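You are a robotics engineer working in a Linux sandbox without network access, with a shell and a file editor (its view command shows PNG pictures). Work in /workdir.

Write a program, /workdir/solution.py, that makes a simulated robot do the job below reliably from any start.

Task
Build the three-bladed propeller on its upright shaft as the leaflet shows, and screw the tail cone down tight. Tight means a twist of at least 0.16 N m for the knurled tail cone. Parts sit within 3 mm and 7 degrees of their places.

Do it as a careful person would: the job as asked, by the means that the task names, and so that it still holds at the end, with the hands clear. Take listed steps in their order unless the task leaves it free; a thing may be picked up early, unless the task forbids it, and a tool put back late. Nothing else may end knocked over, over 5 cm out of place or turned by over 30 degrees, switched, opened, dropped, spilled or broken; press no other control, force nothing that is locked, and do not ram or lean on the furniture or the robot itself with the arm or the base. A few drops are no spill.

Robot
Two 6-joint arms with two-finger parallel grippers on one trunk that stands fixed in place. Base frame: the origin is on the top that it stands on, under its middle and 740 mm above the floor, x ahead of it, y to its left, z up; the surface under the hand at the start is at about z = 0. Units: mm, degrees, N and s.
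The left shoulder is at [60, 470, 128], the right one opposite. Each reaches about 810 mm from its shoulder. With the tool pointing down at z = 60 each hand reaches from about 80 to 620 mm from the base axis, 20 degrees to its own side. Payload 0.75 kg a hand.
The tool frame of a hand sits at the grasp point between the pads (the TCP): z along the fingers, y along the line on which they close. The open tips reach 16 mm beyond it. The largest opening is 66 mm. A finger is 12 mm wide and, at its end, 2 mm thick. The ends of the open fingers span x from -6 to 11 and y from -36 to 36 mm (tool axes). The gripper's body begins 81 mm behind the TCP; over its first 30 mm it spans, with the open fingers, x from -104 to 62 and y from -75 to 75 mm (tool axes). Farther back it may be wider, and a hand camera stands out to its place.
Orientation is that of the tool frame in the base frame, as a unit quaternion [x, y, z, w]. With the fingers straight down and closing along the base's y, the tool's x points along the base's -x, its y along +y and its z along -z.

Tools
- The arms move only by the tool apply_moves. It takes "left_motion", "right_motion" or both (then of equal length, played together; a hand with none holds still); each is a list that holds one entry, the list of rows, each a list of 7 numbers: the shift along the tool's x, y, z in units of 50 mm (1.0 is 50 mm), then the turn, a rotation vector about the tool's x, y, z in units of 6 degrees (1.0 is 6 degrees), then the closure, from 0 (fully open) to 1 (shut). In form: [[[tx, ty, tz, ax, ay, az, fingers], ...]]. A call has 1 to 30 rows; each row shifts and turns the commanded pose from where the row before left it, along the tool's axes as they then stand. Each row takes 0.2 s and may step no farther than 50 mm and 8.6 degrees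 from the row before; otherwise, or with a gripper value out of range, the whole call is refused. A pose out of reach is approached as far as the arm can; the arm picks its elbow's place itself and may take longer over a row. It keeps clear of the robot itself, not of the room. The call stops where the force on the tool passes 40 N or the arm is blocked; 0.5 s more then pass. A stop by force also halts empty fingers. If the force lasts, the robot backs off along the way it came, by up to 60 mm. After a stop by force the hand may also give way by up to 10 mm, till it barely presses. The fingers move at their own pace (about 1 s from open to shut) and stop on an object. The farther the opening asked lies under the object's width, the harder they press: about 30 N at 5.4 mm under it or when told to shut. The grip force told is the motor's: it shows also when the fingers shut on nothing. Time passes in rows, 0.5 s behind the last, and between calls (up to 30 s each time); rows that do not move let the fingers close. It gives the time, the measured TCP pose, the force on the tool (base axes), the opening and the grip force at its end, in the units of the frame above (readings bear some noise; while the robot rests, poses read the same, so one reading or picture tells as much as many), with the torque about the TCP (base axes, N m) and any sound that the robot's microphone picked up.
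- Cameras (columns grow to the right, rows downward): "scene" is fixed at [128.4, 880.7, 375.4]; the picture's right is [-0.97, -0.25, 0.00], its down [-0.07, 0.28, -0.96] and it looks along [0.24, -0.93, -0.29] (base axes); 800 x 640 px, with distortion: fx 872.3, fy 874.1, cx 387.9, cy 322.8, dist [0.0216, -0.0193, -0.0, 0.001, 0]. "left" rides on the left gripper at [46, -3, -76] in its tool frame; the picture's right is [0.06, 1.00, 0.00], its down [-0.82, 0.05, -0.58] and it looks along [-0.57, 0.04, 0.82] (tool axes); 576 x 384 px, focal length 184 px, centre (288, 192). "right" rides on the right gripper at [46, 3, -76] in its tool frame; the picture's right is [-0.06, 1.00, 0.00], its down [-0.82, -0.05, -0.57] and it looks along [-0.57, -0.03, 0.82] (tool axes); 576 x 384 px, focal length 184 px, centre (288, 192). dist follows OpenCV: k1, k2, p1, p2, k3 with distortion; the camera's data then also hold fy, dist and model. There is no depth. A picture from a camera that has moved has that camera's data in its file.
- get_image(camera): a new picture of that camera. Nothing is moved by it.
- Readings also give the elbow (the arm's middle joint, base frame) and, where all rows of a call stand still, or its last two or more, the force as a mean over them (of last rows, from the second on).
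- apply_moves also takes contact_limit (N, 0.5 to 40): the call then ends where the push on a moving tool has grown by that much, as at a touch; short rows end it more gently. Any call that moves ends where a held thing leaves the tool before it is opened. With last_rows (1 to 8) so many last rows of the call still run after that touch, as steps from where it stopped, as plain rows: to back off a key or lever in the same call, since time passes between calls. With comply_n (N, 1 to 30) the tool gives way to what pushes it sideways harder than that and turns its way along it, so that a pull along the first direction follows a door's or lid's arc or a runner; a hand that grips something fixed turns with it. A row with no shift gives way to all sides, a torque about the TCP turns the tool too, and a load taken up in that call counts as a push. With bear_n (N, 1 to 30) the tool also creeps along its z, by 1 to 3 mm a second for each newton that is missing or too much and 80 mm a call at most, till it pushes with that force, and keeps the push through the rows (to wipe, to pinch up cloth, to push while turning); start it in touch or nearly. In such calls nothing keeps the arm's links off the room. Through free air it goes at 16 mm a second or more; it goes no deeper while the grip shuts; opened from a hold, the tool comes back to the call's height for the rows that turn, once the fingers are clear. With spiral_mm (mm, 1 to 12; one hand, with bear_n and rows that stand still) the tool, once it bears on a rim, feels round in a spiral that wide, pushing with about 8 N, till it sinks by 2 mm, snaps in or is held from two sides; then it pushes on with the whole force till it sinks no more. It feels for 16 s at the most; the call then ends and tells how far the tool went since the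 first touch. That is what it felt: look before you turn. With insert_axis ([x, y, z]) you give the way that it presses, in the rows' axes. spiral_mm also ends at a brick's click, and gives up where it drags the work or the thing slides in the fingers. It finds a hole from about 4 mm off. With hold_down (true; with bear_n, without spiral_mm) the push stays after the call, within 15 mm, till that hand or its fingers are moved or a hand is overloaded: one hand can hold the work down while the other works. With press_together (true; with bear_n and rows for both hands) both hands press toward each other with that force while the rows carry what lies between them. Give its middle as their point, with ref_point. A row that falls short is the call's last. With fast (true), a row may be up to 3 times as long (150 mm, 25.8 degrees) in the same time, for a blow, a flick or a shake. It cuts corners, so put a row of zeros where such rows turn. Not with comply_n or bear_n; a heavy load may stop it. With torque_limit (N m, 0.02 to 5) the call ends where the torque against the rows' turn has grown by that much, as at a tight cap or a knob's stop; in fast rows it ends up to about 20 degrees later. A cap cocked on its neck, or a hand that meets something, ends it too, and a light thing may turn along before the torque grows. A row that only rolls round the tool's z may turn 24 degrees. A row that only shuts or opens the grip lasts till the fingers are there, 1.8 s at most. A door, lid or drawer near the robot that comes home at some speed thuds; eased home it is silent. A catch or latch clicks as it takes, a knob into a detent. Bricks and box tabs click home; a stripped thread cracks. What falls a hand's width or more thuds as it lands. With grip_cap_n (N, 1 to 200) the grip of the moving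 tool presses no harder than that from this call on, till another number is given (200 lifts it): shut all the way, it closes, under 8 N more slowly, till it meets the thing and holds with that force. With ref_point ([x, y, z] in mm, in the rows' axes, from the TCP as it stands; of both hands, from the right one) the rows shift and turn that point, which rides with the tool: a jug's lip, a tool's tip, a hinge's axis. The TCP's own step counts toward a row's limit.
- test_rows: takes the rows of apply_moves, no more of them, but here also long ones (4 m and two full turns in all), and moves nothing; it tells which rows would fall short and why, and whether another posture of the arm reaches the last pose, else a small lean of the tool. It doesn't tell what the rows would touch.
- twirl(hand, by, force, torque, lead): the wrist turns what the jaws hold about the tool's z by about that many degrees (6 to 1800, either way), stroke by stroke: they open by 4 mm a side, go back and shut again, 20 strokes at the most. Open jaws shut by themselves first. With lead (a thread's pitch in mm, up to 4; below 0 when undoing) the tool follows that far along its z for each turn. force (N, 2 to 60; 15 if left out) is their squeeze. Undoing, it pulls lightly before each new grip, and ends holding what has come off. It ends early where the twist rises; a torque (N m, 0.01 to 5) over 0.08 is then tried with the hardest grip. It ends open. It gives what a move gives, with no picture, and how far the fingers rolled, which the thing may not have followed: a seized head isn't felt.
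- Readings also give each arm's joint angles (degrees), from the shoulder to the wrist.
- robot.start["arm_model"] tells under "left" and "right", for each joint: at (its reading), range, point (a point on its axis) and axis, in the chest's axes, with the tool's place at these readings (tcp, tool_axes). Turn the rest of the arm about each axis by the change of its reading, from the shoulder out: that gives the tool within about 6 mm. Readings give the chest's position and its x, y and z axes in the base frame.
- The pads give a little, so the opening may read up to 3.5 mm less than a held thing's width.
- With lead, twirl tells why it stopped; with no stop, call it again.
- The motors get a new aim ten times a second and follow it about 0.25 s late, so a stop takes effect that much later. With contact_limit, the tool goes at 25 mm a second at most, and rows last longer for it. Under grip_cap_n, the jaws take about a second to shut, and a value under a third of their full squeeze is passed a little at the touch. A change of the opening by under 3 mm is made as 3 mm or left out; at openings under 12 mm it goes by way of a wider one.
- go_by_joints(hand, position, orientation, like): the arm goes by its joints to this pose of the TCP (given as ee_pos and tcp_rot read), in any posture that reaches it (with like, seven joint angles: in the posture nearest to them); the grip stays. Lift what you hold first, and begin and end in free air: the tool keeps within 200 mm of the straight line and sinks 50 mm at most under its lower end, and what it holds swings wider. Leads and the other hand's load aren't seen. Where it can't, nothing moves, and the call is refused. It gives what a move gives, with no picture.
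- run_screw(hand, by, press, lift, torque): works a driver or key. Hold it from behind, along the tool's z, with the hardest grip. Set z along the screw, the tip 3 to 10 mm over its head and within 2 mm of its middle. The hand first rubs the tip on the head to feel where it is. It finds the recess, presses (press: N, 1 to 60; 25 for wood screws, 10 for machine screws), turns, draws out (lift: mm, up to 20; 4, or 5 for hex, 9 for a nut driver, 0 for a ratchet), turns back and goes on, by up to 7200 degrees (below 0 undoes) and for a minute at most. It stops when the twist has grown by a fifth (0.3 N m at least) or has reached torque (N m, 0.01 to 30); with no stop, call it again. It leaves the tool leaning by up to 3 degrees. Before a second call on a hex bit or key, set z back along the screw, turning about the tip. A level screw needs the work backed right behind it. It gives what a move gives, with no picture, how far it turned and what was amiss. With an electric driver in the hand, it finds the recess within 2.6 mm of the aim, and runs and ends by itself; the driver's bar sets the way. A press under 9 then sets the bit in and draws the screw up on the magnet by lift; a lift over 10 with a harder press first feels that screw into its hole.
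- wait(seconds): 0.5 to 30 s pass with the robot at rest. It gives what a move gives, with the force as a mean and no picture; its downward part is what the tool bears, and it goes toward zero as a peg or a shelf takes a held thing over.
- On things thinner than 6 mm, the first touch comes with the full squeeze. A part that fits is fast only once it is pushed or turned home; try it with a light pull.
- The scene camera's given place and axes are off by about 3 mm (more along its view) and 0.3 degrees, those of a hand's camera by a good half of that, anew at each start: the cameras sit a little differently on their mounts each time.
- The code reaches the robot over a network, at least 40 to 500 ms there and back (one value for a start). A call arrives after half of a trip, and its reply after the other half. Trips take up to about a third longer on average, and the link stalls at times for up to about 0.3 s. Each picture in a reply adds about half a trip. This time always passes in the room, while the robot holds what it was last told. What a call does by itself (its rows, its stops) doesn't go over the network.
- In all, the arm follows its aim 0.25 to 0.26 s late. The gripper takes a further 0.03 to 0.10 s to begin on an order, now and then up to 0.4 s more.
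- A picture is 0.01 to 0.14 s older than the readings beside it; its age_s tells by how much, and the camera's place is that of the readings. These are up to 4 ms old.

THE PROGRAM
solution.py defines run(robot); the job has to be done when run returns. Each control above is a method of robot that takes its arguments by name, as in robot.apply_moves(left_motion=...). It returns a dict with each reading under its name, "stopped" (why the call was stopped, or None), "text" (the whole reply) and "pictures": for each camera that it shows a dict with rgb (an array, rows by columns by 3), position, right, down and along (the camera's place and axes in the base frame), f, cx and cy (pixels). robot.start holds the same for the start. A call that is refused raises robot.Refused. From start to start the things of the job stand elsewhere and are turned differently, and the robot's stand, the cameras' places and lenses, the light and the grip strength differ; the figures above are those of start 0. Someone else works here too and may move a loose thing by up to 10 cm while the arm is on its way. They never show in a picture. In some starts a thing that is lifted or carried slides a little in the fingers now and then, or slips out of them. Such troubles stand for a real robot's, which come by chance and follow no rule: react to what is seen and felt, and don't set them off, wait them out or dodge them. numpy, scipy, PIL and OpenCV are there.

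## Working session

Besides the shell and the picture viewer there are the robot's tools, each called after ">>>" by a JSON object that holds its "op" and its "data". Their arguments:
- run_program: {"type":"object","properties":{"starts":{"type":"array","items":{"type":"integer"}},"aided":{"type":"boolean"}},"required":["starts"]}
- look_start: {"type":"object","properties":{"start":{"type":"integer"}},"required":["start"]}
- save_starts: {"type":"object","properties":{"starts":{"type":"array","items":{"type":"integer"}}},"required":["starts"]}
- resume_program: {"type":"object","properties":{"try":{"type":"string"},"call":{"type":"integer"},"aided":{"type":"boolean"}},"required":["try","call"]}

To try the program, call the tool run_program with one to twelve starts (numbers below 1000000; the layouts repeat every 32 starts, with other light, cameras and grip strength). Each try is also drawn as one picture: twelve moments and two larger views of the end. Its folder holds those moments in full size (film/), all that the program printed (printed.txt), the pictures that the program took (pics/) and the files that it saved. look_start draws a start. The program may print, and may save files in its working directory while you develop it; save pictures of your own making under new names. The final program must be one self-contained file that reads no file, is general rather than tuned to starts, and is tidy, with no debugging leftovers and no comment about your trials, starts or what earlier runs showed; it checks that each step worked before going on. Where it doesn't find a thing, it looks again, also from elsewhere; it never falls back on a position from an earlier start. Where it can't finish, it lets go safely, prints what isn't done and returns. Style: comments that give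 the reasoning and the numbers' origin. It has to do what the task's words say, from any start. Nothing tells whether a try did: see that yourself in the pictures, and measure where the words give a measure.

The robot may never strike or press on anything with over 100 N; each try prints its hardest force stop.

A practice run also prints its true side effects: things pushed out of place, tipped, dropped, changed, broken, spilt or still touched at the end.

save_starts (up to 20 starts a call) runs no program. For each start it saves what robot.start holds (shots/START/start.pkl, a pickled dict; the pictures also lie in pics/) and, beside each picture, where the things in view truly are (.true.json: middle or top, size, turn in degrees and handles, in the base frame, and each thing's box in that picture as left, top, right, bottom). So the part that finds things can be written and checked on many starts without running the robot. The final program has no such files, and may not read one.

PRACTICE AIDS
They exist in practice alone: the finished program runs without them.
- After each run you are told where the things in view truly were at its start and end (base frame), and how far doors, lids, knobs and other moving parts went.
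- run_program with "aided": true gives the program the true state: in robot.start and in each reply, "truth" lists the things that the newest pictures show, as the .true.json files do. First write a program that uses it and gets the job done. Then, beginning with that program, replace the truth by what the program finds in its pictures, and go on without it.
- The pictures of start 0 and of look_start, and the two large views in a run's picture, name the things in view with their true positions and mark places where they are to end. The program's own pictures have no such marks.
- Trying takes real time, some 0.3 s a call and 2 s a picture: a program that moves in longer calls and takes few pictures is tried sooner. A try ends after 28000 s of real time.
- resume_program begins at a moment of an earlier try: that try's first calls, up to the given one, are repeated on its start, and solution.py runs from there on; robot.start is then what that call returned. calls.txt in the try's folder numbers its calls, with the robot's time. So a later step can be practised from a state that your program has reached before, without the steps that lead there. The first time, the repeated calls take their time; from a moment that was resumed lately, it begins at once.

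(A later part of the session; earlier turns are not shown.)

```bash
cd /workdir; cat src/f_work.py; cut -c1-160 runs/051_start213/calls.txt | sed -n 1,140p
```

```text
# ------------------------------------------------------------ taking and leaving parts

# By their centres of mass the halves fall back from tilts of 85 and 66 degrees; a margin is kept.
FALLS_UPRIGHT = {'dowelled half': 72, 'toothed half': 59}


class Handler(Scout):
    """Picks parts up and sets them down."""

    def pick(self, planner, arm):
        """Takes a loose part, in the way that is best after a closer look. Returns False
        if this arm turns out to have no way."""
        part, kind = planner.part, planner.part.kind
        self.make_way(arm)
        plan = planner.allowed_pick(arm)
        if plan is not None:
            arm.grip(WIDEST)
            views = self.look_around(arm, plan.goal @ shift(z=-BACK_OFF),
                                     3 if kind in ('toothed half', 'cone') else 1)
            self.sight(part, views)
            plan = planner.allowed_pick(arm)
        if plan is None:
            return False
        part.mishaps.append((arm, plan.goal))  # till the part is seen to come along
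        self.close_in(plan, views)
        self.take_hold(arm, part)
        arm.line(shift(z=30) @ arm.pose, 6)
        self.gauge(arm)
        part.anchor = part.in_hand
        part.mishaps.clear()
        return True

    def close_in(self, plan, views):
        """Brings the open fingers round the part, watching it on the way."""
        arm, part, kind = plan.arm, plan.part, plan.part.kind
        spare = opening(self.bench, part, plan.goal, self.bench.obstacles([part]))[1]
        arm.grip(part.ways.half + spare)
        self.go(arm, plan.goal @ shift(z=-24))

        def miss():
            return abs(carry(invert(plan.goal) @ arm.pose, (0, 0, TIP)) - (0, 0, TIP))

        for close in (False, True, True):
            views.insert(0, self.look(arm))
            part.pose, _ = refine(views, kind, part.pose, spread(1, 1, .5, 1, 1, 2),
                                  (2, 1.3, 1, .7))
            pose, share = refine(views[:1], kind, part.pose, spread(.5, .5, .5, 1, 1, 1),
                                 (1.5, 1, .7))
            if merit(views[:1], kind, pose, share, self.bench.let_down) < CONVINCING[kind] - .1:
                raise Trouble(f'the {kind} has moved')
            if (miss() < (1.3, 2, 1.3)).all():
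                break
            if not close and spare < SPARE:
                arm.settle(plan.goal @ shift(z=-14), across=1, height=3)
            if not close:
                arm.line(plan.goal @ shift(z=-1.5), 5)
            arm.settle(plan.goal, across=1, height=1, rounds=5)
        if (miss() > (4, spare + 1, 5.5)).any():
            raise Trouble(f'the fingers do not get round the {kind}')

    @staticmethod
    def take_hold(arm, part):
        """Shuts the fingers, which centres the part between them."""
        ways, held = part.ways, invert(arm.pose) @ part.pose
        arm.grip(0)
        if abs(arm.half - ways.half) > 2.5:
            raise Trouble(f'the fingers missed the {part.kind}')
        if part.kind == 'vane':  # the pads also square the root up
            face = held[:3, abs(held[1, :3]).argmax()]
            held = nudge(held, np.r_[0, 0, 0, np.cross(face, (0, np.sign(face[1]), 0)) / DEG])
        part.in_hand = part.anchor = shift(y=-carry(held, ways.point)[1]) @ held
        arm.load = part

    @staticmethod
    def let_go(arm, spare=SPARE):
        part, half = arm.load, arm.load.ways.half
        arm.ease()
        part.pose = arm.pose @ part.in_hand
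        part.in_hand = arm.load = None
        arm.grip(half + spare)

    def rise(self, arm):
        """Goes up till the hand and its load are over all that stands near."""
        low = carry(arm.pose, [(0, 0, TIP)])
        if arm.load is not None:
            low = np.vstack([low, carry(arm.pose @ arm.load.in_hand, arm.load.shape.hull)])
        points = self.bench.obstacles()
        top = points[length((points - low[0])[:, :2]) < 70, 2].max(initial=BLOCK_TOP)
        # The arm ends up to 10 mm short when it lifts.
        lift = min(top, 160) + 20 - low[:, 2].min()
        if lift > 5:
            arm.lift(lift)

    def set_down(self, arm, rest):
        """Lowers the held part till it touches, and leaves it there."""
        part = arm.load

        def goal():
            for _ in range(8):
                costs, places = rate_rest(self.bench, arm, part, rest, invert(part.in_hand)[None])
                pose = self.bench.let_down(part.kind, places[0]) @ invert(part.in_hand)
                if np.isfinite(costs[0]) and arm.allowed(pose):
                    return pose
            raise Trouble(f'no way to set the {part.kind} down')

        self.go(arm, shift(z=35) @ goal())
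        self.gauge(arm)
        self.release_at(arm, goal())
        part.pose = shift(*gap(rest, part.pose)[:2]) @ rest

    def release_at(self, arm, goal):
        arm.line(shift(z=4) @ goal, 6)
        arm.line(shift(z=-2) @ goal, 2, free=False)
        self.let_go(arm)
        if abs(arm.pose[2, 1]) > .3:  # one finger is partly under the part
            arm.line(arm.pose @ shift(z=-20), 5)
        self.rise(arm)
        arm.grip(WIDEST)

    def put_aside(self, arm):
        """Sets the held part down at a free spot, as nearly upright as the wrist gets it."""
        part = arm.load
        hands = np.array([turn(2, heading) @ turn(1, lean) @ DOWN
                          for heading in range(0, 360, 30) for lean in range(-85, 61, 5)])
        rests = np.array(resting_places(self.bench, part, hands @ part.in_hand))
        goals = rests @ invert(part.in_hand)
        # The hand may reach lower than the part does, which then drops that far.
        drops = np.maximum(3 - self.bench.headroom(goals, WIDEST), 0)
        goals[:, 2, 3] += drops
        tilts = angle_between(rests[:, :3, 2], UP)
        costs = (self.rate_lookouts(arm, shift(z=35) @ goals) + drops / 4 + tilts / 6
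                 + self.bench.strain(arm, arm.joints_at(goals))
                 + tightness(self.bench.room(goals, WIDEST, self.bench.obstacles()) + 5))
        if part.kind in FALLS_UPRIGHT:  # better upside down than on its rim, to roll away
            costs += 20 * (tilts > FALLS_UPRIGHT[part.kind]) * (1 + (tilts < 150))
        self.go(arm, shift(z=35) @ goals[costs.argmin()])
        self.release_at(arm, goals[costs.argmin()])

    def withdraw(self, arm):
        """Frees a hand from a step that failed."""
        part = arm.load
        arm.ease()
        if part is not None and (part.fitted or arm.half < 1.5):
            part.in_hand = arm.load = None
        if arm.load is None:
            arm.grip(max(arm.half, WIDEST * (1 - arm.closure)) + SPARE * (arm.closure == 1))
        self.rise(arm)
        if arm.load is not None:
            self.put_aside(arm)


1 3.2 s apply_moves
2 5.6 s apply_moves
3 5.7 s get_image
4 8.3 s apply_moves
5 8.4 s get_image
6 10.4 s apply_moves
7 10.5 s get_image
8 12.4 s apply_moves
9 12.5 s get_image
10 14.9 s apply_moves
11 15.0 s get_image
12 17.0 s apply_moves
13 17.1 s get_image
14 19.5 s apply_moves
15 21.7 s apply_moves
16 21.8 s get_image
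17 24.4 s apply_moves
18 24.5 s get_image
19 26.3 s apply_moves
20 26.4 s get_image
21 28.2 s apply_moves
22 28.3 s get_image
23 30.7 s apply_moves
24 30.8 s get_image
25 32.8 s apply_moves
26 32.9 s get_image
27 65.3 s apply_moves
28 65.5 s test_rows
29 69.2 s apply_moves
30 69.3 s get_image
31 71.2 s apply_moves
32 71.2 s get_image
33 71.8 s test_rows
34 73.4 s apply_moves
35 74.9 s apply_moves
36 75.0 s get_image
37 77.3 s apply_moves
38 78.9 s apply_moves
39 79.0 s get_image
40 80.6 s apply_moves
41 83.2 s apply_moves
42 83.2 s get_image
43 85.8 s apply_moves
44 88.7 s apply_moves
45 89.5 s apply_moves
46 90.9 s apply_moves
47 91.7 s apply_moves
48 93.5 s apply_moves
49 96.7 s apply_moves
50 96.8 s get_image
51 99.0 s apply_moves
52 99.1 s get_image
53 101.0 s apply_moves
54 101.1 s get_image
55 105.5 s apply_moves
56 105.5 s get_image
57 108.2 s apply_moves
58 108.3 s get_image
59 110.1 s apply_moves
60 110.2 s get_image
61 112.1 s apply_moves
62 112.2 s get_image
63 114.6 s apply_moves
64 114.7 s get_image
65 116.8 s apply_moves
66 116.9 s get_image
67 119.3 s apply_moves
68 121.7 s apply_moves
69 121.8 s get_image
70 124.4 s apply_moves
71 124.5 s get_image
72 126.6 s apply_moves
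73 126.7 s get_image
74 128.5 s apply_moves
75 128.6 s get_image
76 131.1 s apply_moves
77 131.2 s get_image
78 133.3 s apply_moves
79 133.4 s get_image
80 162.1 s apply_moves
81 162.3 s test_rows
82 165.0 s apply_moves
83 165.1 s get_image
84 167.2 s apply_moves
85 167.2 s get_image
86 168.3 s apply_moves
87 169.1 s apply_moves
88 171.7 s apply_moves
89 177.3 s apply_moves
90 177.4 s get_image
91 179.6 s apply_moves
92 179.7 s get_image
93 181.6 s apply_moves
94 181.8 s get_image
95 187.8 s apply_moves
96 187.9 s get_image
97 190.5 s apply_moves
98 190.6 s get_image
99 192.5 s apply_moves
100 192.6 s get_image
101 194.4 s apply_moves
102 194.5 s get_image
103 197.0 s apply_moves
104 197.1 s get_image
105 199.1 s apply_moves
106 199.2 s get_image
107 201.3 s apply_moves
108 203.1 s apply_moves
109 203.2 s get_image
110 205.8 s apply_moves
111 205.9 s get_image
112 207.9 s apply_moves
113 208.0 s get_image
114 209.9 s apply_moves
115 210.0 s get_image
116 212.4 s apply_moves
117 212.6 s get_image
118 214.6 s apply_moves
119 214.7 s get_image
120 240.5 s apply_moves
121 241.3 s apply_moves
122 243.3 s apply_moves
123 247.3 s apply_moves
124 247.3 s get_image
125 249.6 s apply_moves
126 249.7 s get_image
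127 251.6 s apply_moves
128 251.7 s get_image
129 255.1 s apply_moves
130 255.2 s get_image
131 257.8 s apply_moves
132 258.0 s get_image
133 260.1 s apply_moves
134 260.2 s get_image
135 262.1 s apply_moves
136 262.2 s get_image
137 264.7 s apply_moves
138 264.8 s get_image
139 266.9 s apply_moves
140 266.9 s get_image
```

```bash
cd /workdir; ls runs/051_start213/pics | grep png | tr '\n' ' '; python3 - <<'E'
from PIL import Image
import glob
fs=sorted(glob.glob('runs/051_start213/pics/*_left.png'))
sel=[f for f in fs if 55<int(f.split('/')[-1][:3])<175]
print(len(sel))
sel=sel[:16]
W,H=432,288
im=Image.new('RGB',(W*4,H*4))
from PIL import ImageDraw
for i,f in enumerate(sel):
    a=Image.open(f).convert('RGB').resize((W,H))
    ImageDraw.Draw(a).text((4,4),f.split('/')[-1],fill=(255,0,255))
    im.paste(a,((i%4)*W,(i//4)*H))
im.save('/tmp/m213.png')
E
```

```text
000_left.png 000_right.png 000_scene.png 004_left.png 006_left.png 008_left.png 011_left.png 013_left.png 015_left.png 019_right.png 021_right.png 024_right.png 026_right.png 028_right.png 031_right.png 036_left.png 039_left.png 043_left.png 047_left.png 051_left.png 061_left.png 063_left.png 065_left.png 068_left.png 070_left.png 072_left.png 075_left.png 077_left.png 079_left.png 083_right.png 085_right.png 088_right.png 090_right.png 092_right.png 095_right.png 100_left.png 102_left.png 108_right.png 110_right.png 113_right.png 115_right.png 117_right.png 120_right.png 122_right.png 124_right.png 126_right.png 130_left.png 132_left.png 134_left.png 136_left.png 138_left.png 141_left.png 147_right.png 149_right.png 151_right.png 154_right.png 156_right.png 158_right.png 160_right.png 162_right.png 164_right.png 168_left.png 170_left.png 172_left.png 174_left.png 176_left.png 178_left.png 183_right.png 185_right.png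 189_right.png 191_right.png 194_right.png 196_right.png 198_right.png 200_right.png 202_right.png 204_right.png 206_right.png 210_left.png 212_left.png 214_left.png 216_left.png 218_left.png 220_left.png 224_left.png 226_left.png 231_right.png 233_right.png 235_right.png 238_right.png 240_right.png 242_right.png 244_right.png 246_right.png 248_right.png 251_left.png 253_left.png 256_left.png 258_left.png 260_left.png 262_left.png 266_left.png 268_left.png 274_right.png 276_right.png 279_right.png 281_right.png 283_right.png 285_right.png 287_right.png 289_right.png 291_right.png 294_left.png 296_left.png 298_left.png 301_left.png 303_left.png 305_left.png 311_right.png 313_right.png 315_right.png 317_right.png 319_right.png 321_right.png 323_right.png 326_right.png 328_right.png 331_left.png 333_left.png 335_left.png 337_left.png 339_left.png 341_left.png 347_right.png 349_right.png 351_right.png 353_right.png 355_right.png 357_right.png 359_right.png 361_right.png 363_right.png 367_left.png 369_left.png 371_left.png 373_left.png 375_left.png 377_left.png 383_right.png 385_right.png 387_right.png 389_right.png 391_right.png 393_right.png 395_right.png 397_right.png 399_right.png 402_left.png 405_left.png 407_left.png 409_left.png 411_left.png 413_left.png 418_left.png 420_left.png 422_left.png 424_left.png 426_left.png 428_left.png 430_left.png 432_left.png 434_left.png 437_right.png 439_right.png 441_right.png 443_right.png 445_right.png 447_right.png 452_right.png 454_right.png 456_right.png 458_right.png 460_right.png 462_right.png 464_right.png 466_right.png 468_right.png 471_left.png 473_left.png 475_left.png 477_left.png 479_left.png 481_left.png 488_right.png 490_right.png 492_right.png 495_right.png 497_right.png 499_right.png 501_right.png 503_right.png 505_right.png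 508_left.png 510_left.png 512_left.png 514_left.png 517_left.png 519_left.png 524_right.png 526_right.png 528_right.png 530_right.png 532_right.png 534_right.png 536_right.png 539_right.png 541_right.png 544_left.png 546_left.png 548_left.png 550_left.png 552_left.png 554_left.png 21
```

```bash
cd /workdir; cat src/b_vision.py
```

```text
# ------------------------------------------------------------------------------ vision

def camera_pose(picture):
    axes = np.array([picture['right'], picture['down'], picture['along']], float).T
    return frame(Rotation.from_matrix(axes).as_matrix(), picture['position'])


def sample(image, at):
    """The image at an (n, 2) or (n, m, 2) array of pixel positions; 0 outside it."""
    at = np.asarray(at, np.float32)
    values = cv2.remap(image, at.reshape(len(at), -1, 2), None, cv2.INTER_LINEAR)
    return values.reshape(at.shape[:-1] + image.shape[2:])


class View:
    """A hand camera's picture with its pose, its edges and its colour classes."""

    def __init__(self, picture, pose, gain):
        self.pose = pose
        self.focal = picture['f']
        self.centre = np.array([picture['cx'], picture['cy']]) - .5
        self.raw = picture['rgb'][:330]  # lower rows show only the gripper
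        image = cv2.GaussianBlur(self.raw * np.float32(gain), (0, 0), .7)
        red, green, blue = cv2.split(image)
        self.light = image.mean(2)
        self.level = cv2.GaussianBlur(self.light, (0, 0), 3) + 30
        # Brass on wood differs more in colour than in brightness.
        channels = cv2.merge([.6 * self.light, red - blue, 1.5 * (red - green)])
        self.dx = cv2.Sobel(channels, -1, 1, 0) / 8
        self.dy = cv2.Sobel(channels, -1, 0, 1) / 8
        self.redness = np.log((red + 8) / (green + 8))
        self.blueness = np.log((blue + 8) / (green + 8))
        self.free = np.pad(np.ones(np.subtract(self.light.shape, 6), np.uint8), 3)
        self._classes = {}

    def colour(self, name):
        """How surely each pixel has this colour, from 0 to 1.

        With the wood balanced to (redness, blueness) = (0.17, -0.3), brass is near
        (0.33, -0.73), the table (-0.16, -0.13), and steel and paper (0.04, -0.06).
        """
        if name not in self._classes:
            r, b, light, get = self.redness, self.blueness, self.light, self.colour
            self._classes[name] = np.float32({
                'blue': lambda: ramp(b - r, .3, .6),
                'green': lambda: (ramp(r, 0, -.08) * ramp(b, .12, .03) * ramp(light, 25, 45)
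                                  * (self.raw[..., 0] < 240)),  # red is cut off in bright wood
                'wood': lambda: ramp(r, .02, .1),
                'black': lambda: ramp(light, 105, 75) * ramp(abs(b - r), .6, .4),
                'brass': lambda: ramp(b, -.38, -.5) * ramp(b + r, -.12, -.25),
                'red': lambda: ramp(r, .4, .6) * ramp(b + r, .1, .3),
                'steel': lambda: (ramp(b, -.2, -.12) * ramp(r, -.07, -.02) * ramp(r, .2, .12)
                                  * ramp(b - r, .15, .05) * ramp(light, 60, 85)),
                'glare': lambda: ramp(self.raw[..., 1].astype(float), 225, 245),
                'not blue': lambda: 1 - get('blue'),
                'not black': lambda: 1 - get('black'),
            }[name]())
        return self._classes[name]

    def evidence(self, kind):
        """Per pixel, from -1 (not a part of this kind) to 1; glare and holes say nothing."""
        own = self.colour(COLOURS[kind])
        against = (1 - self.colour('glare')) * ramp(self.light, 25, 50)
        if COLOURS[kind] == 'steel':  # it mirrors the wood and the table
            against = against * (.3 + .7 * np.maximum(self.colour('brass'), self.colour('blue')))
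        elif COLOURS[kind] == 'brass':  # sheen and dowels look grey
            against = against * (1 - self.colour('steel'))
        return np.float32((own - (1 - own) * against) * self.free)

    def grain(self):
        """Per pixel, the edges' direction as cosine and sine of twice its angle."""
        xx, yy, xy = ((a * b).sum(2) for a, b in ((self.dx, self.dx), (self.dy, self.dy),
                                                  (self.dx, self.dy)))
        scale = self.free / (xx + yy + (.025 * self.level) ** 2)
        return cv2.GaussianBlur(cv2.merge([(yy - xx) * scale, -2 * xy * scale]), (0, 0), 1.2)

    @property
    def eye(self):
        return self.pose[:3, 3]

    def depth(self, points):
        return (points - self.eye) @ self.pose[:3, 2]

    def project(self, points):
        local = (points - self.eye) @ self.pose[:3, :3]
        return self.centre + self.focal * local[..., :2] / np.maximum(local[..., 2:], 1)

    def on_level(self, pixels, z):
        """Where the pixels' rays meet the level z."""
        flat = (np.asarray(pixels, float) - self.centre) / self.focal
        rays = flat @ self.pose[:3, :2].T + self.pose[:3, 2]
        return self.eye + rays * (z - self.eye[2]) / np.minimum(rays[..., 2:], -1e-3)

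    def shows(self, points):
        return (sample(self.free, self.project(points)) > 0) & (self.depth(points) > 15)

    def silhouette(self, solids, pose, corner=(0, 0), size=None):
        mask = np.zeros(size or self.free.shape, np.uint8)
        for solid in solids:
            points = carry(pose, solid)
            if self.depth(points).min() > 1:
                pixels = np.int32((self.project(points) - corner) * 8)
                cv2.fillConvexPoly(mask, cv2.convexHull(pixels), 1, shift=3)
        return mask

    def cover(self, solids, pose, margin=2):
        """Leaves the pixels behind these solids out of all further matching."""
        kernel = np.ones((2 * margin + 1,) * 2, np.uint8)
        self.free = self.free & (1 - cv2.dilate(self.silhouette(solids, pose), kernel))


class Target:
    """A shape that is expected in a view. sides names the colours inside and outside
    its outline, where only the outline is to be matched; blockers may hide it."""

    def __init__(self, view, shape, pose, sides=None, blockers=()):
        self.view, self.shape, self.pose, self.sides = view, shape, pose, sides
        self.blockers = blockers

    def probe(self, pose, reach):
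        """Looks across each edge sample, reach pixels to either side, for picture edges."""
        view, shape = self.view, self.shape
        index = shape.edges(carry(invert(pose), view.eye), self.sides is not None)
        points = carry(pose, shape.point[index])
        shown = view.shows(points) if len(index) else np.zeros(0, bool)
        for other, other_pose in self.blockers:
            back = invert(other_pose)
            shown[shown] = ~other.hides(carry(back, points[shown]), carry(back, view.eye))
        if not shown.any():
            return None
        index, points = index[shown], points[shown]
        local, pixels = carry(invert(view.pose), points), view.project(points)
        along = view.project(points + .1 * shape.tangent[index] @ pose[:3, :3].T) - pixels
        span = length(along) + 1e-9
        along /= span[:, None]
        across = along[:, ::-1] * (-1, 1)
        # pull: pixels across the edge for each mm that the sample moves.
        pull = np.c_[across, -(across * local[:, :2]).sum(1) / local[:, 2]]
        pull = pull * view.focal / local[:, 2:] @ view.pose[:3, :3].T
        outward = (shape.face_a[index] + shape.face_b[index]) @ pose[:3, :3].T
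        sign = np.where((pull * outward).sum(1) < 0, -1, 1)[:, None]
        across, along, pull = (across * sign)[:, None], along[:, None], pull * sign
        steps = np.arange(-reach - .5, reach + .6, .5)
        line = pixels[:, None] + steps[:, None] * across
        level = sample(view.level, pixels)[:, None]
        dx, dy = sample(view.dx, line), sample(view.dy, line)
        slope = length(dx * across[..., :1] + dy * across[..., 1:]) / level
        askew = length(dx * along[..., :1] + dy * along[..., 1:]) / level
        before, peak, after = slope[:, :-2], slope[:, 1:-1], slope[:, 2:]
        crest = (peak >= before) & (peak > after)
        bend = np.minimum(before - 2 * peak + after, -1e-9)
        offset = steps[1:-1] + np.where(crest, .25 * (before - after) / bend, 0)
        # A step of 2.5 % a pixel is about what grain and shading give by themselves.
        s = np.maximum(peak - 1.5 * askew[:, 1:-1], 0)
        strength = crest * s * s / (s * s + .025 ** 2) * (.5 + np.minimum(s, .3) / .3)
        for name, side in zip(self.sides or (), (-2, 2)):
            strength = strength * sample(view.colour(name), line[:, 1:-1] + side * across)
        weight = shape.weight[index] * np.minimum(1, 10 * span * local[:, 2] / view.focal)
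        return points, pull, weight, offset, strength


def fit(targets, about, prior, blurs=(4, 2.5, 1.5, 1, .7)):
    """Finds the one step about a point that lays all targets on the pictures' edges.

    Each edge sample is drawn to the picture edges near it, within a blur (pixels) that
    narrows in turn. prior is the step's covariance. Returns the step, the share of the
    edges that found a match, and the information that the pictures gave.
    """
    step, stiffness = np.zeros(6), np.linalg.inv(prior)
    for blur in blurs:
        probes = [t.probe(nudge(t.pose, step, about), np.ceil(2.2 * blur)) for t in targets]
        if not any(probes):
            return step, 0., np.zeros((6, 6))
        points, pull, weight, offset, strength = map(np.concatenate,
                                                     zip(*filter(None, probes)))
        jacobian = np.c_[pull, np.cross(points - about - step[:3], pull) * DEG]
        change = np.zeros(6)
        for _ in range(4):
            miss = offset - (jacobian @ change)[:, None]
            match = strength * np.exp(-miss * miss / (2 * blur * blur))
            total = match.sum(1)
            found = weight * total / (total + .15)
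            weighted = jacobian.T * found / (2 * blur) ** 2
            information = weighted @ jacobian
            force = weighted @ ((match * miss).sum(1) / (total + 1e-9))
            change += np.linalg.solve(information + stiffness,
                                      force - stiffness @ (step + change))
        turned = Rotation.from_rotvec(change[3:] * DEG) * Rotation.from_rotvec(step[3:] * DEG)
        step = np.r_[step[:3] + change[:3], turned.as_rotvec() / DEG]
    return step, found.sum() / weight.sum(), information


def refine(views, kind, pose, prior, blurs=(4, 2.5, 1.5, 1, .7), blockers=()):
    """A part's pose after fitting it to the views, and the share of its edges matched."""
    shape = SHAPES[kind]
    about = carry(pose, shape.middle)
    targets = [Target(view, shape, pose, blockers=blockers) for view in views]
    step, share, _ = fit(targets, about, prior, blurs)
    return nudge(pose, step, about), share


def overlap(views, kind, pose):
    """How well the part's silhouette agrees with the colours in and just around it."""
    agree = total = 1e-9
    for view in views:
        inside = view.silhouette(SHAPES[kind].solids, pose) & view.free
        if inside.any():
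            width = int(np.sqrt(inside.sum()) / 5) + 1
            around = cv2.dilate(inside, np.ones((2 * width + 1,) * 2, np.uint8)) > inside
            evidence = view.evidence(kind)
            agree += evidence[inside > 0].sum() - np.maximum(evidence[around], 0).sum()
            total += inside.sum()
    return agree / total if total > 1 else 0.


# The tilts in which the turned parts come to rest, free or leaning on an edge, each with
# the lead in score that it needs to be believed.
HALF_TILTS = {0: 0, 22: 0, 158: .15, 180: .1}
TILTS = {'bearing': {0: 0, 28: 0, 103: 0, 180: .05}, 'washer': {0: 0, 22: 0},
         'dowelled half': HALF_TILTS, 'toothed half': HALF_TILTS,
         'cone': {0: 0, 90: .05, 107: 0}}
# Scores under these mean that the part is not there; an empty place gives less than 0.
CONVINCING = {kind: .55 for kind in SHAPES} | {'cone': .3}
UP = np.array([0, 0, 1.])


def attitudes(kind):
    """Families of rough ways in which a part may lie, some 15 to 30 degrees apart."""
    if kind == 'vane':
        return [turn(2, np.arange(0, 360, 15)) @ turn(1, pitch) @ turn(0, roll)
                for pitch, roll in ((9, -16), (5, 5), (0, -48), (22, -10), (-15, -25),
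                                    (0, 55), (0, 95))]
    return [turn(2, np.arange(0, 360, 15 if 45 < tilt < 135 else 30 if tilt % 180 else 360))
            @ turn(1, tilt) for tilt in TILTS[kind]]


def merit(views, kind, pose, share, let_down):
    """A pose's score: near 1 for a brass part that is there, 0.5 to 0.9 for the cone."""
    tilt = angle_between(pose[:3, 2], UP)
    oddity = min((lead + .15 * ramp(abs(tilt - usual), 5, 25)
                  for usual, lead in TILTS.get(kind, {}).items()), default=0)
    afloat = abs(pose[2, 3] - let_down(kind, pose)[2, 3])
    return share + .5 * overlap(views, kind, pose) - oddity - .2 * ramp(afloat, 2, 12)


def stencil(view, shape, pose, centre, half):
    """The shape's silhouette and the direction of its edges, to be laid over a view's
    evidence and grain. An edge counts as much as a strip of colour 9 mm wide."""
    image = np.zeros((2 * half + 1, 2 * half + 1, 3), np.float32)
    image[..., 0] = view.silhouette(shape.solids, pose, centre - half, image.shape[:2])
    index = shape.edges(carry(invert(pose), view.eye), False)
    pixels = view.project(carry(pose, shape.point[index]))
    along = view.project(carry(pose, shape.point[index] + shape.tangent[index])) - pixels
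    twice = 2 * np.arctan2(along[:, 1], along[:, 0])
    weight = 9 * shape.weight[index] * length(along) * view.focal / view.depth(pose[:3, 3])
    x, y = np.int32(pixels - centre + half + .5).clip(0, 2 * half).T
    np.add.at(image[..., 1:], (y, x), weight[:, None] * np.c_[np.cos(twice), np.sin(twice)])
    return image


def recognise(views, kind, spot, let_down, reach=22):
    """The best score and pose for a part of this kind within reach of a spot.

    Stencils of all attitudes are slid over the first view, and let_down rests each pose
    on what lies under it. The best few are then fitted to the edges in all views.
    """
    shape, view = SHAPES[kind], views[0]
    scale = view.focal / view.depth(spot)
    half = int(1.5 * scale * length(shape.hull - shape.middle).max()) + 2
    slack = int(reach * scale)
    centre = view.project(spot).round()
    scene = np.pad(np.dstack([view.evidence(kind), view.grain()]), ((400,), (400,), (0,)))
    scene = cv2.getRectSubPix(scene, (2 * (half + slack) + 1,) * 2, tuple(centre + 400))

    def guess(attitude):
        pose = let_down(kind, shift(*spot - carry(attitude, shape.middle)) @ attitude)
        middle = carry(pose, shape.middle)
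        match = cv2.matchTemplate(scene, stencil(view, shape, pose, view.project(middle), half),
                                  cv2.TM_CCORR)
        _, score, _, at = cv2.minMaxLoc(match)
        for _ in range(2):
            step = view.on_level(centre + at - slack, middle[2]) - middle
            pose = let_down(kind, shift(*step) @ pose)
            middle = carry(pose, shape.middle)
        return score, pose

    def fitted(pose, blurs):
        prior = spread(4, 4, 1.5, 5, 5, 12) if kind == 'cone' else spread(4, 4, 3, 12, 12, 12)
        pose, share = refine(views, kind, pose, prior, blurs)
        return merit(views, kind, pose, share, let_down), pose

    # The cone's outline is too faint for its stencil alone to tell which way it points.
    each, in_all = (12, 24) if kind == 'cone' else (3, 9)
    guesses = [g for family in attitudes(kind) for g in top_few(each, map(guess, family))]
    results = []
    for _, pose in top_few(3, (fitted(pose, (3, 2, 1.3)) for _, pose in top_few(in_all, guesses))):
        if 'half' in kind:  # a silhouette doesn't tell where the channels point
            pose = best_of(fitted(pose @ turn(2, spin), (2, 1.3)) for spin in range(0, 120, 15))[1]
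        results.append(fitted(pose, (2, 1.3, 1, .7)))
    return best_of(results)


def find_in_hand(view, kind, anchor, grip_point, up, pressed, blockers):
    """The pose of a pinched part in tool axes, the share of its edges matched, and the
    anchor for the next time. Fits start from that, lest their small errors add up.

    Between the pads the part can slide along x and z and pivot about y. All of that is
    tried against the picture's grain; the anchor moves only for a clearly better match.
    A part that has just been pressed down on something can only have slid up.
    """
    shape, grain = SHAPES[kind], view.grain()
    pads = carry(anchor, grip_point)
    slides = np.stack(np.mgrid[-8:8.1:.8, :1, -8:12.1:1.], -1).reshape(-1, 3)
    guesses = []
    for pivot in range(-60, 61, 6):
        turned = nudge(anchor, np.array([0, 0, 0, 0, pivot, 0.]), pads)
        index = shape.edges(carry(invert(turned), view.eye), False)
        points = carry(turned, shape.point[index])
        along = (view.project(carry(turned, shape.point[index] + shape.tangent[index]))
                 - view.project(points))
        twice = 2 * np.arctan2(along[:, 1], along[:, 0])
        weight = shape.weight[index] * length(along)
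        found = sample(grain, view.project(points + slides[:, None]))
        scores = (found * np.c_[np.cos(twice), np.sin(twice)]).sum(-1) @ weight / weight.sum()
        guesses.append((scores.max(), shift(*slides[scores.argmax()]) @ turned))
    # Only the part's apparent size tells its distance from the camera, and sheen or brass
    # behind it can put that off by several mm. It helps that weight and pushes act vertically.
    prior = spread(.5, .4, .5, 2, 2.5, 2)
    prior[:3, :3] += np.outer(up * (1, 0, 1), up * (1, 0, 1)) * 1.2 ** 2
    results = []
    for guess in [anchor] + [guess for _, guess in top_few(6, guesses)]:
        pose, share = refine([view], kind, guess, prior, (2.5, 1.5, 1, .7), blockers)
        step = gap(anchor, pose, grip_point)
        doubt = (.03 + .05 * ramp(length(step[:3]), 2, 8) + .2 * ramp(length(step[3:]), 5, 40)
                 + .1 * ramp(length(np.cross(step[:3], up)), 1, 4)
                 + .5 * pressed * ramp(step[:3] @ up, -1, -3))
        score = share + .3 * overlap([view], kind, pose)
        if guess is anchor:
            results.append((score, pose, share, anchor))
        elif carry(pose, grip_point)[2] < TIP + 6:  # farther out the pads would have lost it
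            results.append((score - doubt, pose, share,
                            nudge(anchor, step * (1, 0, 1, 0, 1, 0), pads)))
    return best_of(results)[1:]
```

```bash
cd /workdir; cat src/g_build.py
```

```text
# -------------------------------------------------------------------------- assembling

SEAT_HEIGHTS = {'bearing': 38, 'washer': 66, 'dowelled half': 70, 'vane': 84.8,
                'toothed half': 82, 'cone': 103}
MOUTHS = {'vane': -6.8, 'toothed half': 10}  # where a bore begins, if not at the origin
DOWEL_TOP, SECTOR_TOP = 89.4, 81
SHAFT_STEP = 99  # where the thread ends and the shaft widens
HUB = ('dowelled half', 'vane', 'toothed half')
HEADING = -90  # the leaflet's view from above has one blade along the board, to the right
ASKEW = 5  # the 7 degrees allowed, less 2 for the measurement
ANY_SPIN = range(-60, 60, 6)  # a third of a turn, in steps that a fit can bridge
ON_STACK = .36  # of its edges, a part on the stack shows over 0.43, an absent one under 0.3
STILL_THERE = .27  # one that later parts half hide still shows 0.38, an empty place 0.15
STROKE = 150  # the wrist rolls this far to either side
PITCH = 1.25  # of the cone's thread
TWIST = .22  # N m: the 0.16 asked, and a third more for what rubs
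SURELY_TIGHT = .25  # as read at rest, when the wrist's own friction shows by up to 0.09


def entry(kind):
    """How high over its seat a part is when its bore meets the shaft's or dowel's end."""
    top = DOWEL_TOP if kind == 'vane' else SHAFT_TOP
    return top - SEAT_HEIGHTS[kind] - MOUTHS.get(kind, 0)


def heading_of(pose):
    return np.arctan2(pose[1, 0], pose[0, 0]) / DEG


def within_third(angle):
    """The hub looks the same after a third of a turn."""
    return (angle + 60) % 120 - 60


class Builder(Handler):
    """Puts the parts on the shaft and checks how they sit."""

    def __init__(self, robot):
        super().__init__(robot)
        self.heading = HEADING  # of the hub, which turns freely till the cone is tight

    @property
    def askew(self):
        return abs(within_third(self.heading - HEADING))

    @property
    def loads(self):
        return [(arm.load.shape, arm.pose @ arm.load.in_hand) for arm in self.arms if arm.load]

    @property
    def hub(self):
        return [p for p in self.bench.stack if p.kind in HUB and p.in_hand is None]

    def about_shaft(self, angle):
        return self.bench.block @ turn(2, angle) @ invert(self.bench.block)

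    def seats(self, kind, taken=None):
        """The poses in which the next part of this kind may go on the shaft."""
        seat = self.bench.block @ shift(z=SEAT_HEIGHTS[kind]) @ turn(2, self.heading)
        if kind != 'vane':
            return [seat]
        taken = [p for p in self.bench.stack if p.kind == kind] if taken is None else taken
        return [s for s in seat @ THIRDS @ shift(DOWEL_CIRCLE)
                if all(length((s - p.pose)[:2, 3]) > 10 for p in taken)]

    def look_at_stack(self, count, side=None):
        return self.look_at(carry(self.bench.block, (0, 0, SHAFT_TOP - 10)), count, side)

    def note_spin(self, spin):
        self.heading += spin
        for part in self.hub:
            part.pose = self.about_shaft(spin) @ part.pose

    def follow_hub(self, views, spins=(0,)):
        """Measures how far the hub has turned, trying from each of the spins; returns that."""
        if not self.hub:
            return 0
        about = carry(self.bench.block, (0, 0, SEAT_HEIGHTS['vane']))

        def fitted(spin, views, blurs, hiding):
            shapes = [(p.shape, self.about_shaft(spin) @ p.pose) for p in self.hub]
            targets = [Target(view, *own, None,
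                              self.loads + [s for s in shapes if hiding and s is not own])
                       for view in views for own in shapes]
            step, share, information = fit(targets, about, spread(.3, .3, .5, .3, .3, 3), blurs)
            return share, spin + step[5], information[5, 5]

        spin = max(fitted(spin, views[:1], (4, 2.5, 1.5), False) for spin in spins)[1]
        _, spin, information = fitted(spin, views, (2, 1.3, 1), True)
        if information < 2.5:  # the bare dowelled half gives 4, a hub behind a blade 1
            return 0
        self.note_spin(spin)
        return spin

    def in_place(self, views, part):
        """Whether a part of the stack still shows where it was."""
        others = [(STEELWORK, self.bench.block)] + self.loads + [
            (p.shape, p.pose) for p in self.bench.stack if p is not part]
        return refine(views, part.kind, part.pose, spread(.4, .4, .5, 1, 1, 1),
                      (2, 1.3, 1, .7), others)[1] > STILL_THERE

    def find_on_stack(self, views, kind, seat):
        """The share of edges and the pose of the best fit of a part at or over this seat."""
        others = [(STEELWORK, self.bench.block)] + [
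            (p.shape, p.pose) for p in self.bench.stack if p.kind != kind]

        def fitted(height, spin):
            pose, share = refine(views, kind, shift(z=height) @ seat @ turn(2, spin),
                                 spread(.4, .4, 2, 3, 3, 5), (2.5, 1.5, 1, .7), others)
            return share * (gap(seat, pose)[2] > -3), pose  # nothing sits under its seat

        share, pose = fitted(0, 0)
        if share < .75:
            share, pose = best_of(fitted(height, 0) for height in np.arange(0, entry(kind), 4))
        # A toothed half that is down has the heading of the hub.
        if kind == 'dowelled half' or kind == 'toothed half' and gap(seat, pose)[2] > 5:
            height = gap(seat, pose)[2]
            share, pose = best_of(fitted(height, spin) for spin in range(-60, 60, 10))
        if kind == 'vane' and share < .6:  # over the sectors it can swing till it meets the boss
            share, pose = best_of([(share, pose), *(fitted(4, s) for s in range(-21, 22, 6))])
        return share, pose

    def check_stack(self, views, kind):
        """Lists the parts of this kind that are truly on the stack, and whether they are home."""
        self.follow_hub(views, ANY_SPIN)
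        self.bench.parts = [p for p in self.bench.parts if not (p.fitted and p.kind == kind)]
        found, swings = [], []
        for seat in self.seats(kind):
            share, pose = self.find_on_stack(views, kind, seat)
            if share > ON_STACK + .08 * (kind == 'toothed half'):  # the roots lend it edges
                part = Part(kind, pose, share)
                part.fitted = True
                # A vane droops by 6 degrees till the toothed half clamps it.
                tilt = angle_between(pose[:3, 2], UP) - 5 * (kind == 'vane')
                part.home = gap(seat, pose)[2] < 3 and tilt < 6 and kind != 'cone'
                if kind == 'dowelled half':
                    self.heading = heading_of(invert(self.bench.block) @ pose)
                if kind == 'vane' and part.home:
                    swings.append(gap(seat, pose)[5])
                if kind == 'toothed half':
                    part.home &= self.askew < 3.5
                found.append(part)
        if swings:  # between its sectors a root has 3 degrees of play; the rest is the hub's
            self.note_spin((sum(swings) - np.clip(sum(swings), -3, 3)) / len(swings))
        self.bench.parts += found
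        gone = [p for p in self.hub if not self.in_place(views, p)]
        if len(gone) < len(self.hub):  # a half that doesn't show is then only hidden
            gone = [p for p in gone if p.kind == 'vane']
        self.bench.parts = [p for p in self.bench.parts if p not in gone]

    def choose_seat(self, arm):
        part = arm.load
        costs, places = rate_seats(self.bench, arm, part, self.seats(part.kind),
                                   invert(part.in_hand)[None])
        if not np.isfinite(costs[0]):
            raise Trouble(f'the {part.kind} sits too much askew in the fingers')
        return places[0]

    @staticmethod
    def miss(arm, seat):
        """The step from the seat to the held part, at the mouth of its bore."""
        return gap(seat, arm.pose @ arm.load.in_hand, (0, 0, MOUTHS.get(arm.load.kind, 0)))

    def line_up(self, arm, seat, height):
        """Holds the part this high over its seat; returns the seat as it now stands."""
        part = arm.load
        mouth = (0, 0, MOUTHS.get(part.kind, 0))
        for _ in range(4):
            arm.settle(shift(z=height) @ seat @ invert(part.in_hand),
                       carry(part.in_hand, mouth), height=2)
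            view = self.gauge(arm)
            if part.kind in HUB:
                seat = self.about_shaft(self.follow_hub([view])) @ seat
            miss = self.miss(arm, seat)
            if length(miss[:2]) < .8 and length(miss[3:5]) < 2.5:
                break
            if arm.resting:
                height = miss[2] + 3
        return seat

    def start_on(self, arm):
        """Gets the held part's bore over the end of the shaft or dowel; returns its seat."""
        part = arm.load
        top = entry(part.kind)
        # On the rim a part reads up to 1 mm low; the cone slips on by only 4 mm.
        entered, well_in = (top - 2, top - 3) if part.kind == 'cone' else (top - 3, top - 5)
        for attempt in range(4):
            for _ in range(3):  # on the way the part may shift, and another seat be better
                seat = self.choose_seat(arm)
                over = shift(z=SHAFT_TOP + 20 - seat[2, 3]) @ seat @ invert(part.in_hand)
                step = gap(arm.pose, over)
                if length(step[:2]) < 12 and length(step[3:]) < 20:
                    break
                self.rise(arm)
                self.go(arm, over)
                self.gauge(arm)
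            arm.line(shift(z=top + 8) @ seat @ invert(part.in_hand), 5)
            seat = self.line_up(arm, seat, top + 5.5)
            for _ in range(6):
                arm.sink(.5)
                if self.miss(arm, seat)[2] < well_in:
                    break
            if attempt and self.miss(arm, seat)[2] > entered:
                arm.feel_for_hole()
            self.gauge(arm, pressed=True)
            miss = self.miss(arm, seat)
            if miss[2] < entered and length(miss[:2]) < 7:  # the hub may turn along with a vane
                part.fitted, part.pose = True, seat
                return seat
            arm.ease()
            arm.lift(max(top + 12 - miss[2], 8))
        raise Trouble(f'the {part.kind} does not go on')

    def lower(self, arm, seat, height):
        """Aims the held part 4 mm under this height over its seat, which is as hard as it
        can be pushed without sliding in the fingers. Returns whether it got there."""
        arm.line(shift(z=height - 4) @ seat @ invert(arm.load.in_hand), 3, free=False)
        for _ in range(2):
            if self.miss(arm, seat)[2] > height + 2:
                arm.wiggle()
                arm.sink(.4)
        self.gauge(arm, pressed=True)
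        return self.miss(arm, seat)[2] < height + 3

    def sink_root(self, arm, seat):
        """Lowers a vane till it is home or the fingertips meet the sectors beside its root.
        It drops the rest; pushing on would only drag the hub round."""
        fingers = carry(seat @ invert(arm.load.in_hand), finger_solids(arm.half)[0])
        self.lower(arm, seat, max(SECTOR_TOP + 1 - fingers[:, 2].min(), 0))

    def mesh_teeth(self, arm, seat):
        """Lowers the toothed half till its teeth, 10 mm long, are between the roots. The
        hub would turn along under it, so it is lifted to try a little to either side."""
        for offset in (0, 1.5, -1.5, 3, -3, 5, -5):
            if self.lower(arm, seat @ turn(2, offset), 2):
                return seat @ turn(2, offset)
            arm.line(shift(z=14) @ seat @ invert(arm.load.in_hand), 3, free=False)
            seat = self.about_shaft(self.follow_hub([self.gauge(arm)], (0, -6, 6))) @ seat
        return seat

    def point_blade(self, arm):
        """Turns the hub to the leaflet's heading by the held toothed half, whose teeth
        carry it round. What the wrist's range leaves over is for another grip."""
        for _ in range(6):
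            self.follow_hub([self.look(arm)], (0, -6, 6, -12, 12))
            spin = np.clip(within_third(HEADING - self.heading), -15, 15)
            goal = self.about_shaft(spin) @ arm.pose
            if abs(spin) < 1.5 or np.isinf(self.bench.strain(arm, arm.joints_at(goal))):
                break
            arm.line(goal, free=False)
            self.note_spin(spin)

    def push_home(self, arm, seat):
        """Slides the held part down to its seat. If it stays caught at the shaft's step,
        that is because the hand leans on it; it slips down when the fingers open."""
        part = arm.load
        step = SHAFT_STEP - seat[2, 3]
        if part.kind == 'vane':
            self.sink_root(arm, seat)
        elif part.kind == 'toothed half':
            seat = self.mesh_teeth(arm, seat)
            self.lower(arm, seat, 0)
            if self.miss(arm, seat)[2] < 5:
                self.point_blade(arm)
        elif self.miss(arm, seat)[2] < step - 4 or self.lower(arm, seat, step - 5):
            self.lower(arm, seat, 0)
        self.let_go(arm, 3.5 if part.kind == 'toothed half' else SPARE)

    def retake(self, part):
        """Brings an open hand round a part on the stack; returns the arm and the seat."""
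        kind, ways = part.kind, part.ways
        costs, places = zip(*(rate_seats(self.bench, arm, part, [part.pose]) for arm in self.arms))
        costs = np.array(costs) + ways.costs
        which, grip = np.unravel_index(costs.argmin(), costs.shape)
        if not np.isfinite(costs.min()):
            raise Trouble(f'no way to get at the {kind} on the shaft')
        arm, part.pose = self.arms[which], places[which][grip]
        goal = part.pose @ ways.poses[grip]
        self.make_way(arm)
        arm.grip(ways.half + (3.5 if kind == 'toothed half' else SPARE))
        self.go(arm, shift(z=SHAFT_TOP + 55 - goal[2, 3]) @ goal)
        self.look(arm)
        for height in (20, 0):
            arm.line(shift(z=height) @ goal, 5)
            self.look(arm)
        arm.settle(goal, across=1, height=1, rounds=5)
        seats = np.concatenate([s @ ways.symmetries for s in self.seats(kind, ())])
        return arm, min(seats, key=lambda seat: length(gap(seat, part.pose)))

    def find_cone(self, arm, part):
        """The height of the cone over its seat, seen from the open hand around it."""
        view = self.look(arm)
        seat = self.seats('cone')[0]
        part.pose, part.score = refine([view], 'cone', shift(z=gap(seat, part.pose)[2]) @ seat,
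                                       spread(.3, .3, 3, .5, .5, .1))
        if part.score < .35:
            raise Trouble('the cone is not on the shaft')
        self.follow_hub([view], (0, -6, 6))
        if self.askew > ASKEW:
            raise Trouble('the hub has turned')
        return gap(seat, part.pose)[2]

    @staticmethod
    def snug(arm):
        """Turns the held cone on degree by degree; returns the twist that it took. With
        a weak grip the pads slip, and hold best once in some 15 degrees."""
        twists = [0, 0]
        while len(twists) < 32 and twists[-2] < SURELY_TIGHT + .07:
            arm.send([arm.aim @ turn(2, 1)] * 3)
            twists = sorted([*twists, arm.twist])
        return twists[-2]  # the highest reading may be noise

    def screw(self, arm, part):
        """Turns the cone down, stroke by stroke, and then tight."""

        def around(height):
            """Upright round the knurled band, the fingertips 3 mm over its lower edge."""
            return (shift(*self.bench.block[:2, 3], SEAT_HEIGHTS['cone'] + height + 3 + TIP)
                    @ turn(2, heading_of(arm.pose @ DOWN)) @ DOWN)

        arm.settle(around(part.pose[2, 3] - SEAT_HEIGHTS['cone']), across=1.5)
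        stopped, binds, snugs, heights = False, 0, 0, [np.inf] * 2
        for stroke in range(24):  # nine would do
            arm.roll(-STROKE)
            height = self.find_cone(arm, part)
            heights.append(height)
            arm.settle(around(height), across=.9, height=1.2, rounds=4)
            self.take_hold(arm, part)
            # Heights read up to 2 mm too much. If the pads slip, no twist stops the stroke.
            if height < 4 and (stopped or heights[-3] - height < .6):
                # Each further try asks a little less, for the grip may be too weak.
                part.home = self.snug(arm) > max(SURELY_TIGHT - .02 * snugs, .2)
                snugs += 1
            if not part.home:
                if height > entry('cone') - 6:  # a light push, till the thread has caught
                    arm.sink(min(.8 + .3 * stroke, 2))
                start = arm.joints[5]
                stopped = arm.roll(STROKE, 3 if stopped else 10, torque_limit=TWIST)
                turned = arm.joints[5] - start
                if stopped and turned < 15 and height > 4:  # the thread is crossed
                    binds += 1
                    arm.roll(-STROKE - 15, 5)
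                height -= PITCH * turned / 360
            self.let_go(arm, 5)
            part.pose = shift(z=height) @ self.seats('cone')[0]
            if part.home:
                return
            if binds > 3:
                break
        raise Trouble('the cone does not come tight')

    def advance(self, kind):
        """Takes one step toward having another part of this kind home."""
        part = next((p for p in self.bench.stack if p.kind == kind and not p.home), None)
        if part is not None:
            arm, seat = self.retake(part)
            if kind != 'cone':
                self.take_hold(arm, part)
        else:
            arm = self.fetch(kind)
            if arm is None:
                return
            part, seat = arm.load, self.start_on(arm)
            if kind == 'cone':
                self.let_go(arm, 5)
        count, heading = len(self.bench.stack), self.heading
        if kind == 'cone':
            self.screw(arm, part)
        else:
            self.push_home(arm, seat)
            part.pose = self.about_shaft(self.heading - heading) @ seat
        self.rise(arm)
        views = self.look_at_stack(1)
        if kind == 'cone':
            self.follow_hub(views, ANY_SPIN)
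            part.home = self.askew < ASKEW  # the last twist can drag the hub round
        else:
            self.check_stack(views, kind)
        if len(self.bench.stack) < count:
            raise Trouble('a part has come off the stack')

    def fetch(self, kind):
        """Picks up a loose part. Returns the arm if that can seat it; if not, the part is
        set down in a better place or attitude."""
        planners = [Planner(self.bench, self.arms, part, self.seats(kind))
                    for part in self.bench.parts if part.kind == kind and not part.fitted]
        if not planners:
            raise Trouble(f'no {kind} is to be seen')
        plan, planner = min(((p.pick(self.arms), p) for p in planners), key=lambda p: p[0].cost)
        if not np.isfinite(plan.cost):  # from afar it may only have looked that way
            self.sight(plan.part, self.look_at(plan.part.middle, 3))
            plan = planner.pick(self.arms)
        if not np.isfinite(plan.cost):
            raise Trouble(f'no way to take the {kind}')
        if not self.pick(planner, plan.arm):
            return None
        if plan.part.upturned:
            self.put_aside(plan.arm)
            raise Trouble(f'the {kind} lay upside down')
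        rest = planner.rest(plan.arm)
        if rest is None:
            return plan.arm
        self.set_down(plan.arm, rest)
        return None

    def recover(self, kind, number):
        """Frees the hands after a step has failed, and finds out how things stand."""
        for arm in self.arms:
            self.withdraw(arm)
        # If that is needed again, the shaft may have hidden something.
        self.check_stack(self.look_at_stack(2, 150 * number if number else None), kind)
        for part in self.bench.stack:
            if part.kind == 'toothed half' and self.askew > 3.5:
                part.home = False  # it is taken once more, to turn the hub back
        if sum(p.kind == kind for p in self.bench.stack) < STOCK[kind]:
            self.survey(number)

    def remaining(self):
        return [kind for kind, count in STOCK.items()
                if sum(p.kind == kind and p.home for p in self.bench.parts) < count]

    def build(self):
        """Works through the leaflet. Setting a part down counts as one of its tries."""
        tries, surveys = dict.fromkeys(STOCK, 0), dict.fromkeys(STOCK, 0)
        troubled = False
        while self.remaining():
            kind = self.remaining()[0]
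            tries[kind] += 1
            if tries[kind] > 12 + 2 * STOCK[kind]:
                raise Trouble(f'too many tries for the {kind}')
            try:
                if troubled:
                    surveys[kind] += 1
                    self.recover(kind, surveys[kind] - 1)
                    troubled = False
                if self.remaining()[:1] == [kind]:
                    self.advance(kind)
            except SETBACKS as trouble:
                print('Starting over on a part:', trouble)
                troubled = True

    def stand_clear(self):
        for arm in self.arms:
            try:
                self.withdraw(arm)
                self.park(arm)
            except SETBACKS as trouble:
                print(f'The {arm.side} hand is not clear:', trouble)


def run(robot):
    builder = Builder(robot)
    try:
        builder.first_survey()
        builder.build()
        print('The propeller is built and its tail cone is tight.')
    except SETBACKS as trouble:
        print(f'Given up: {trouble}. Not done:', ', '.join(builder.remaining()))
    builder.stand_clear()
```

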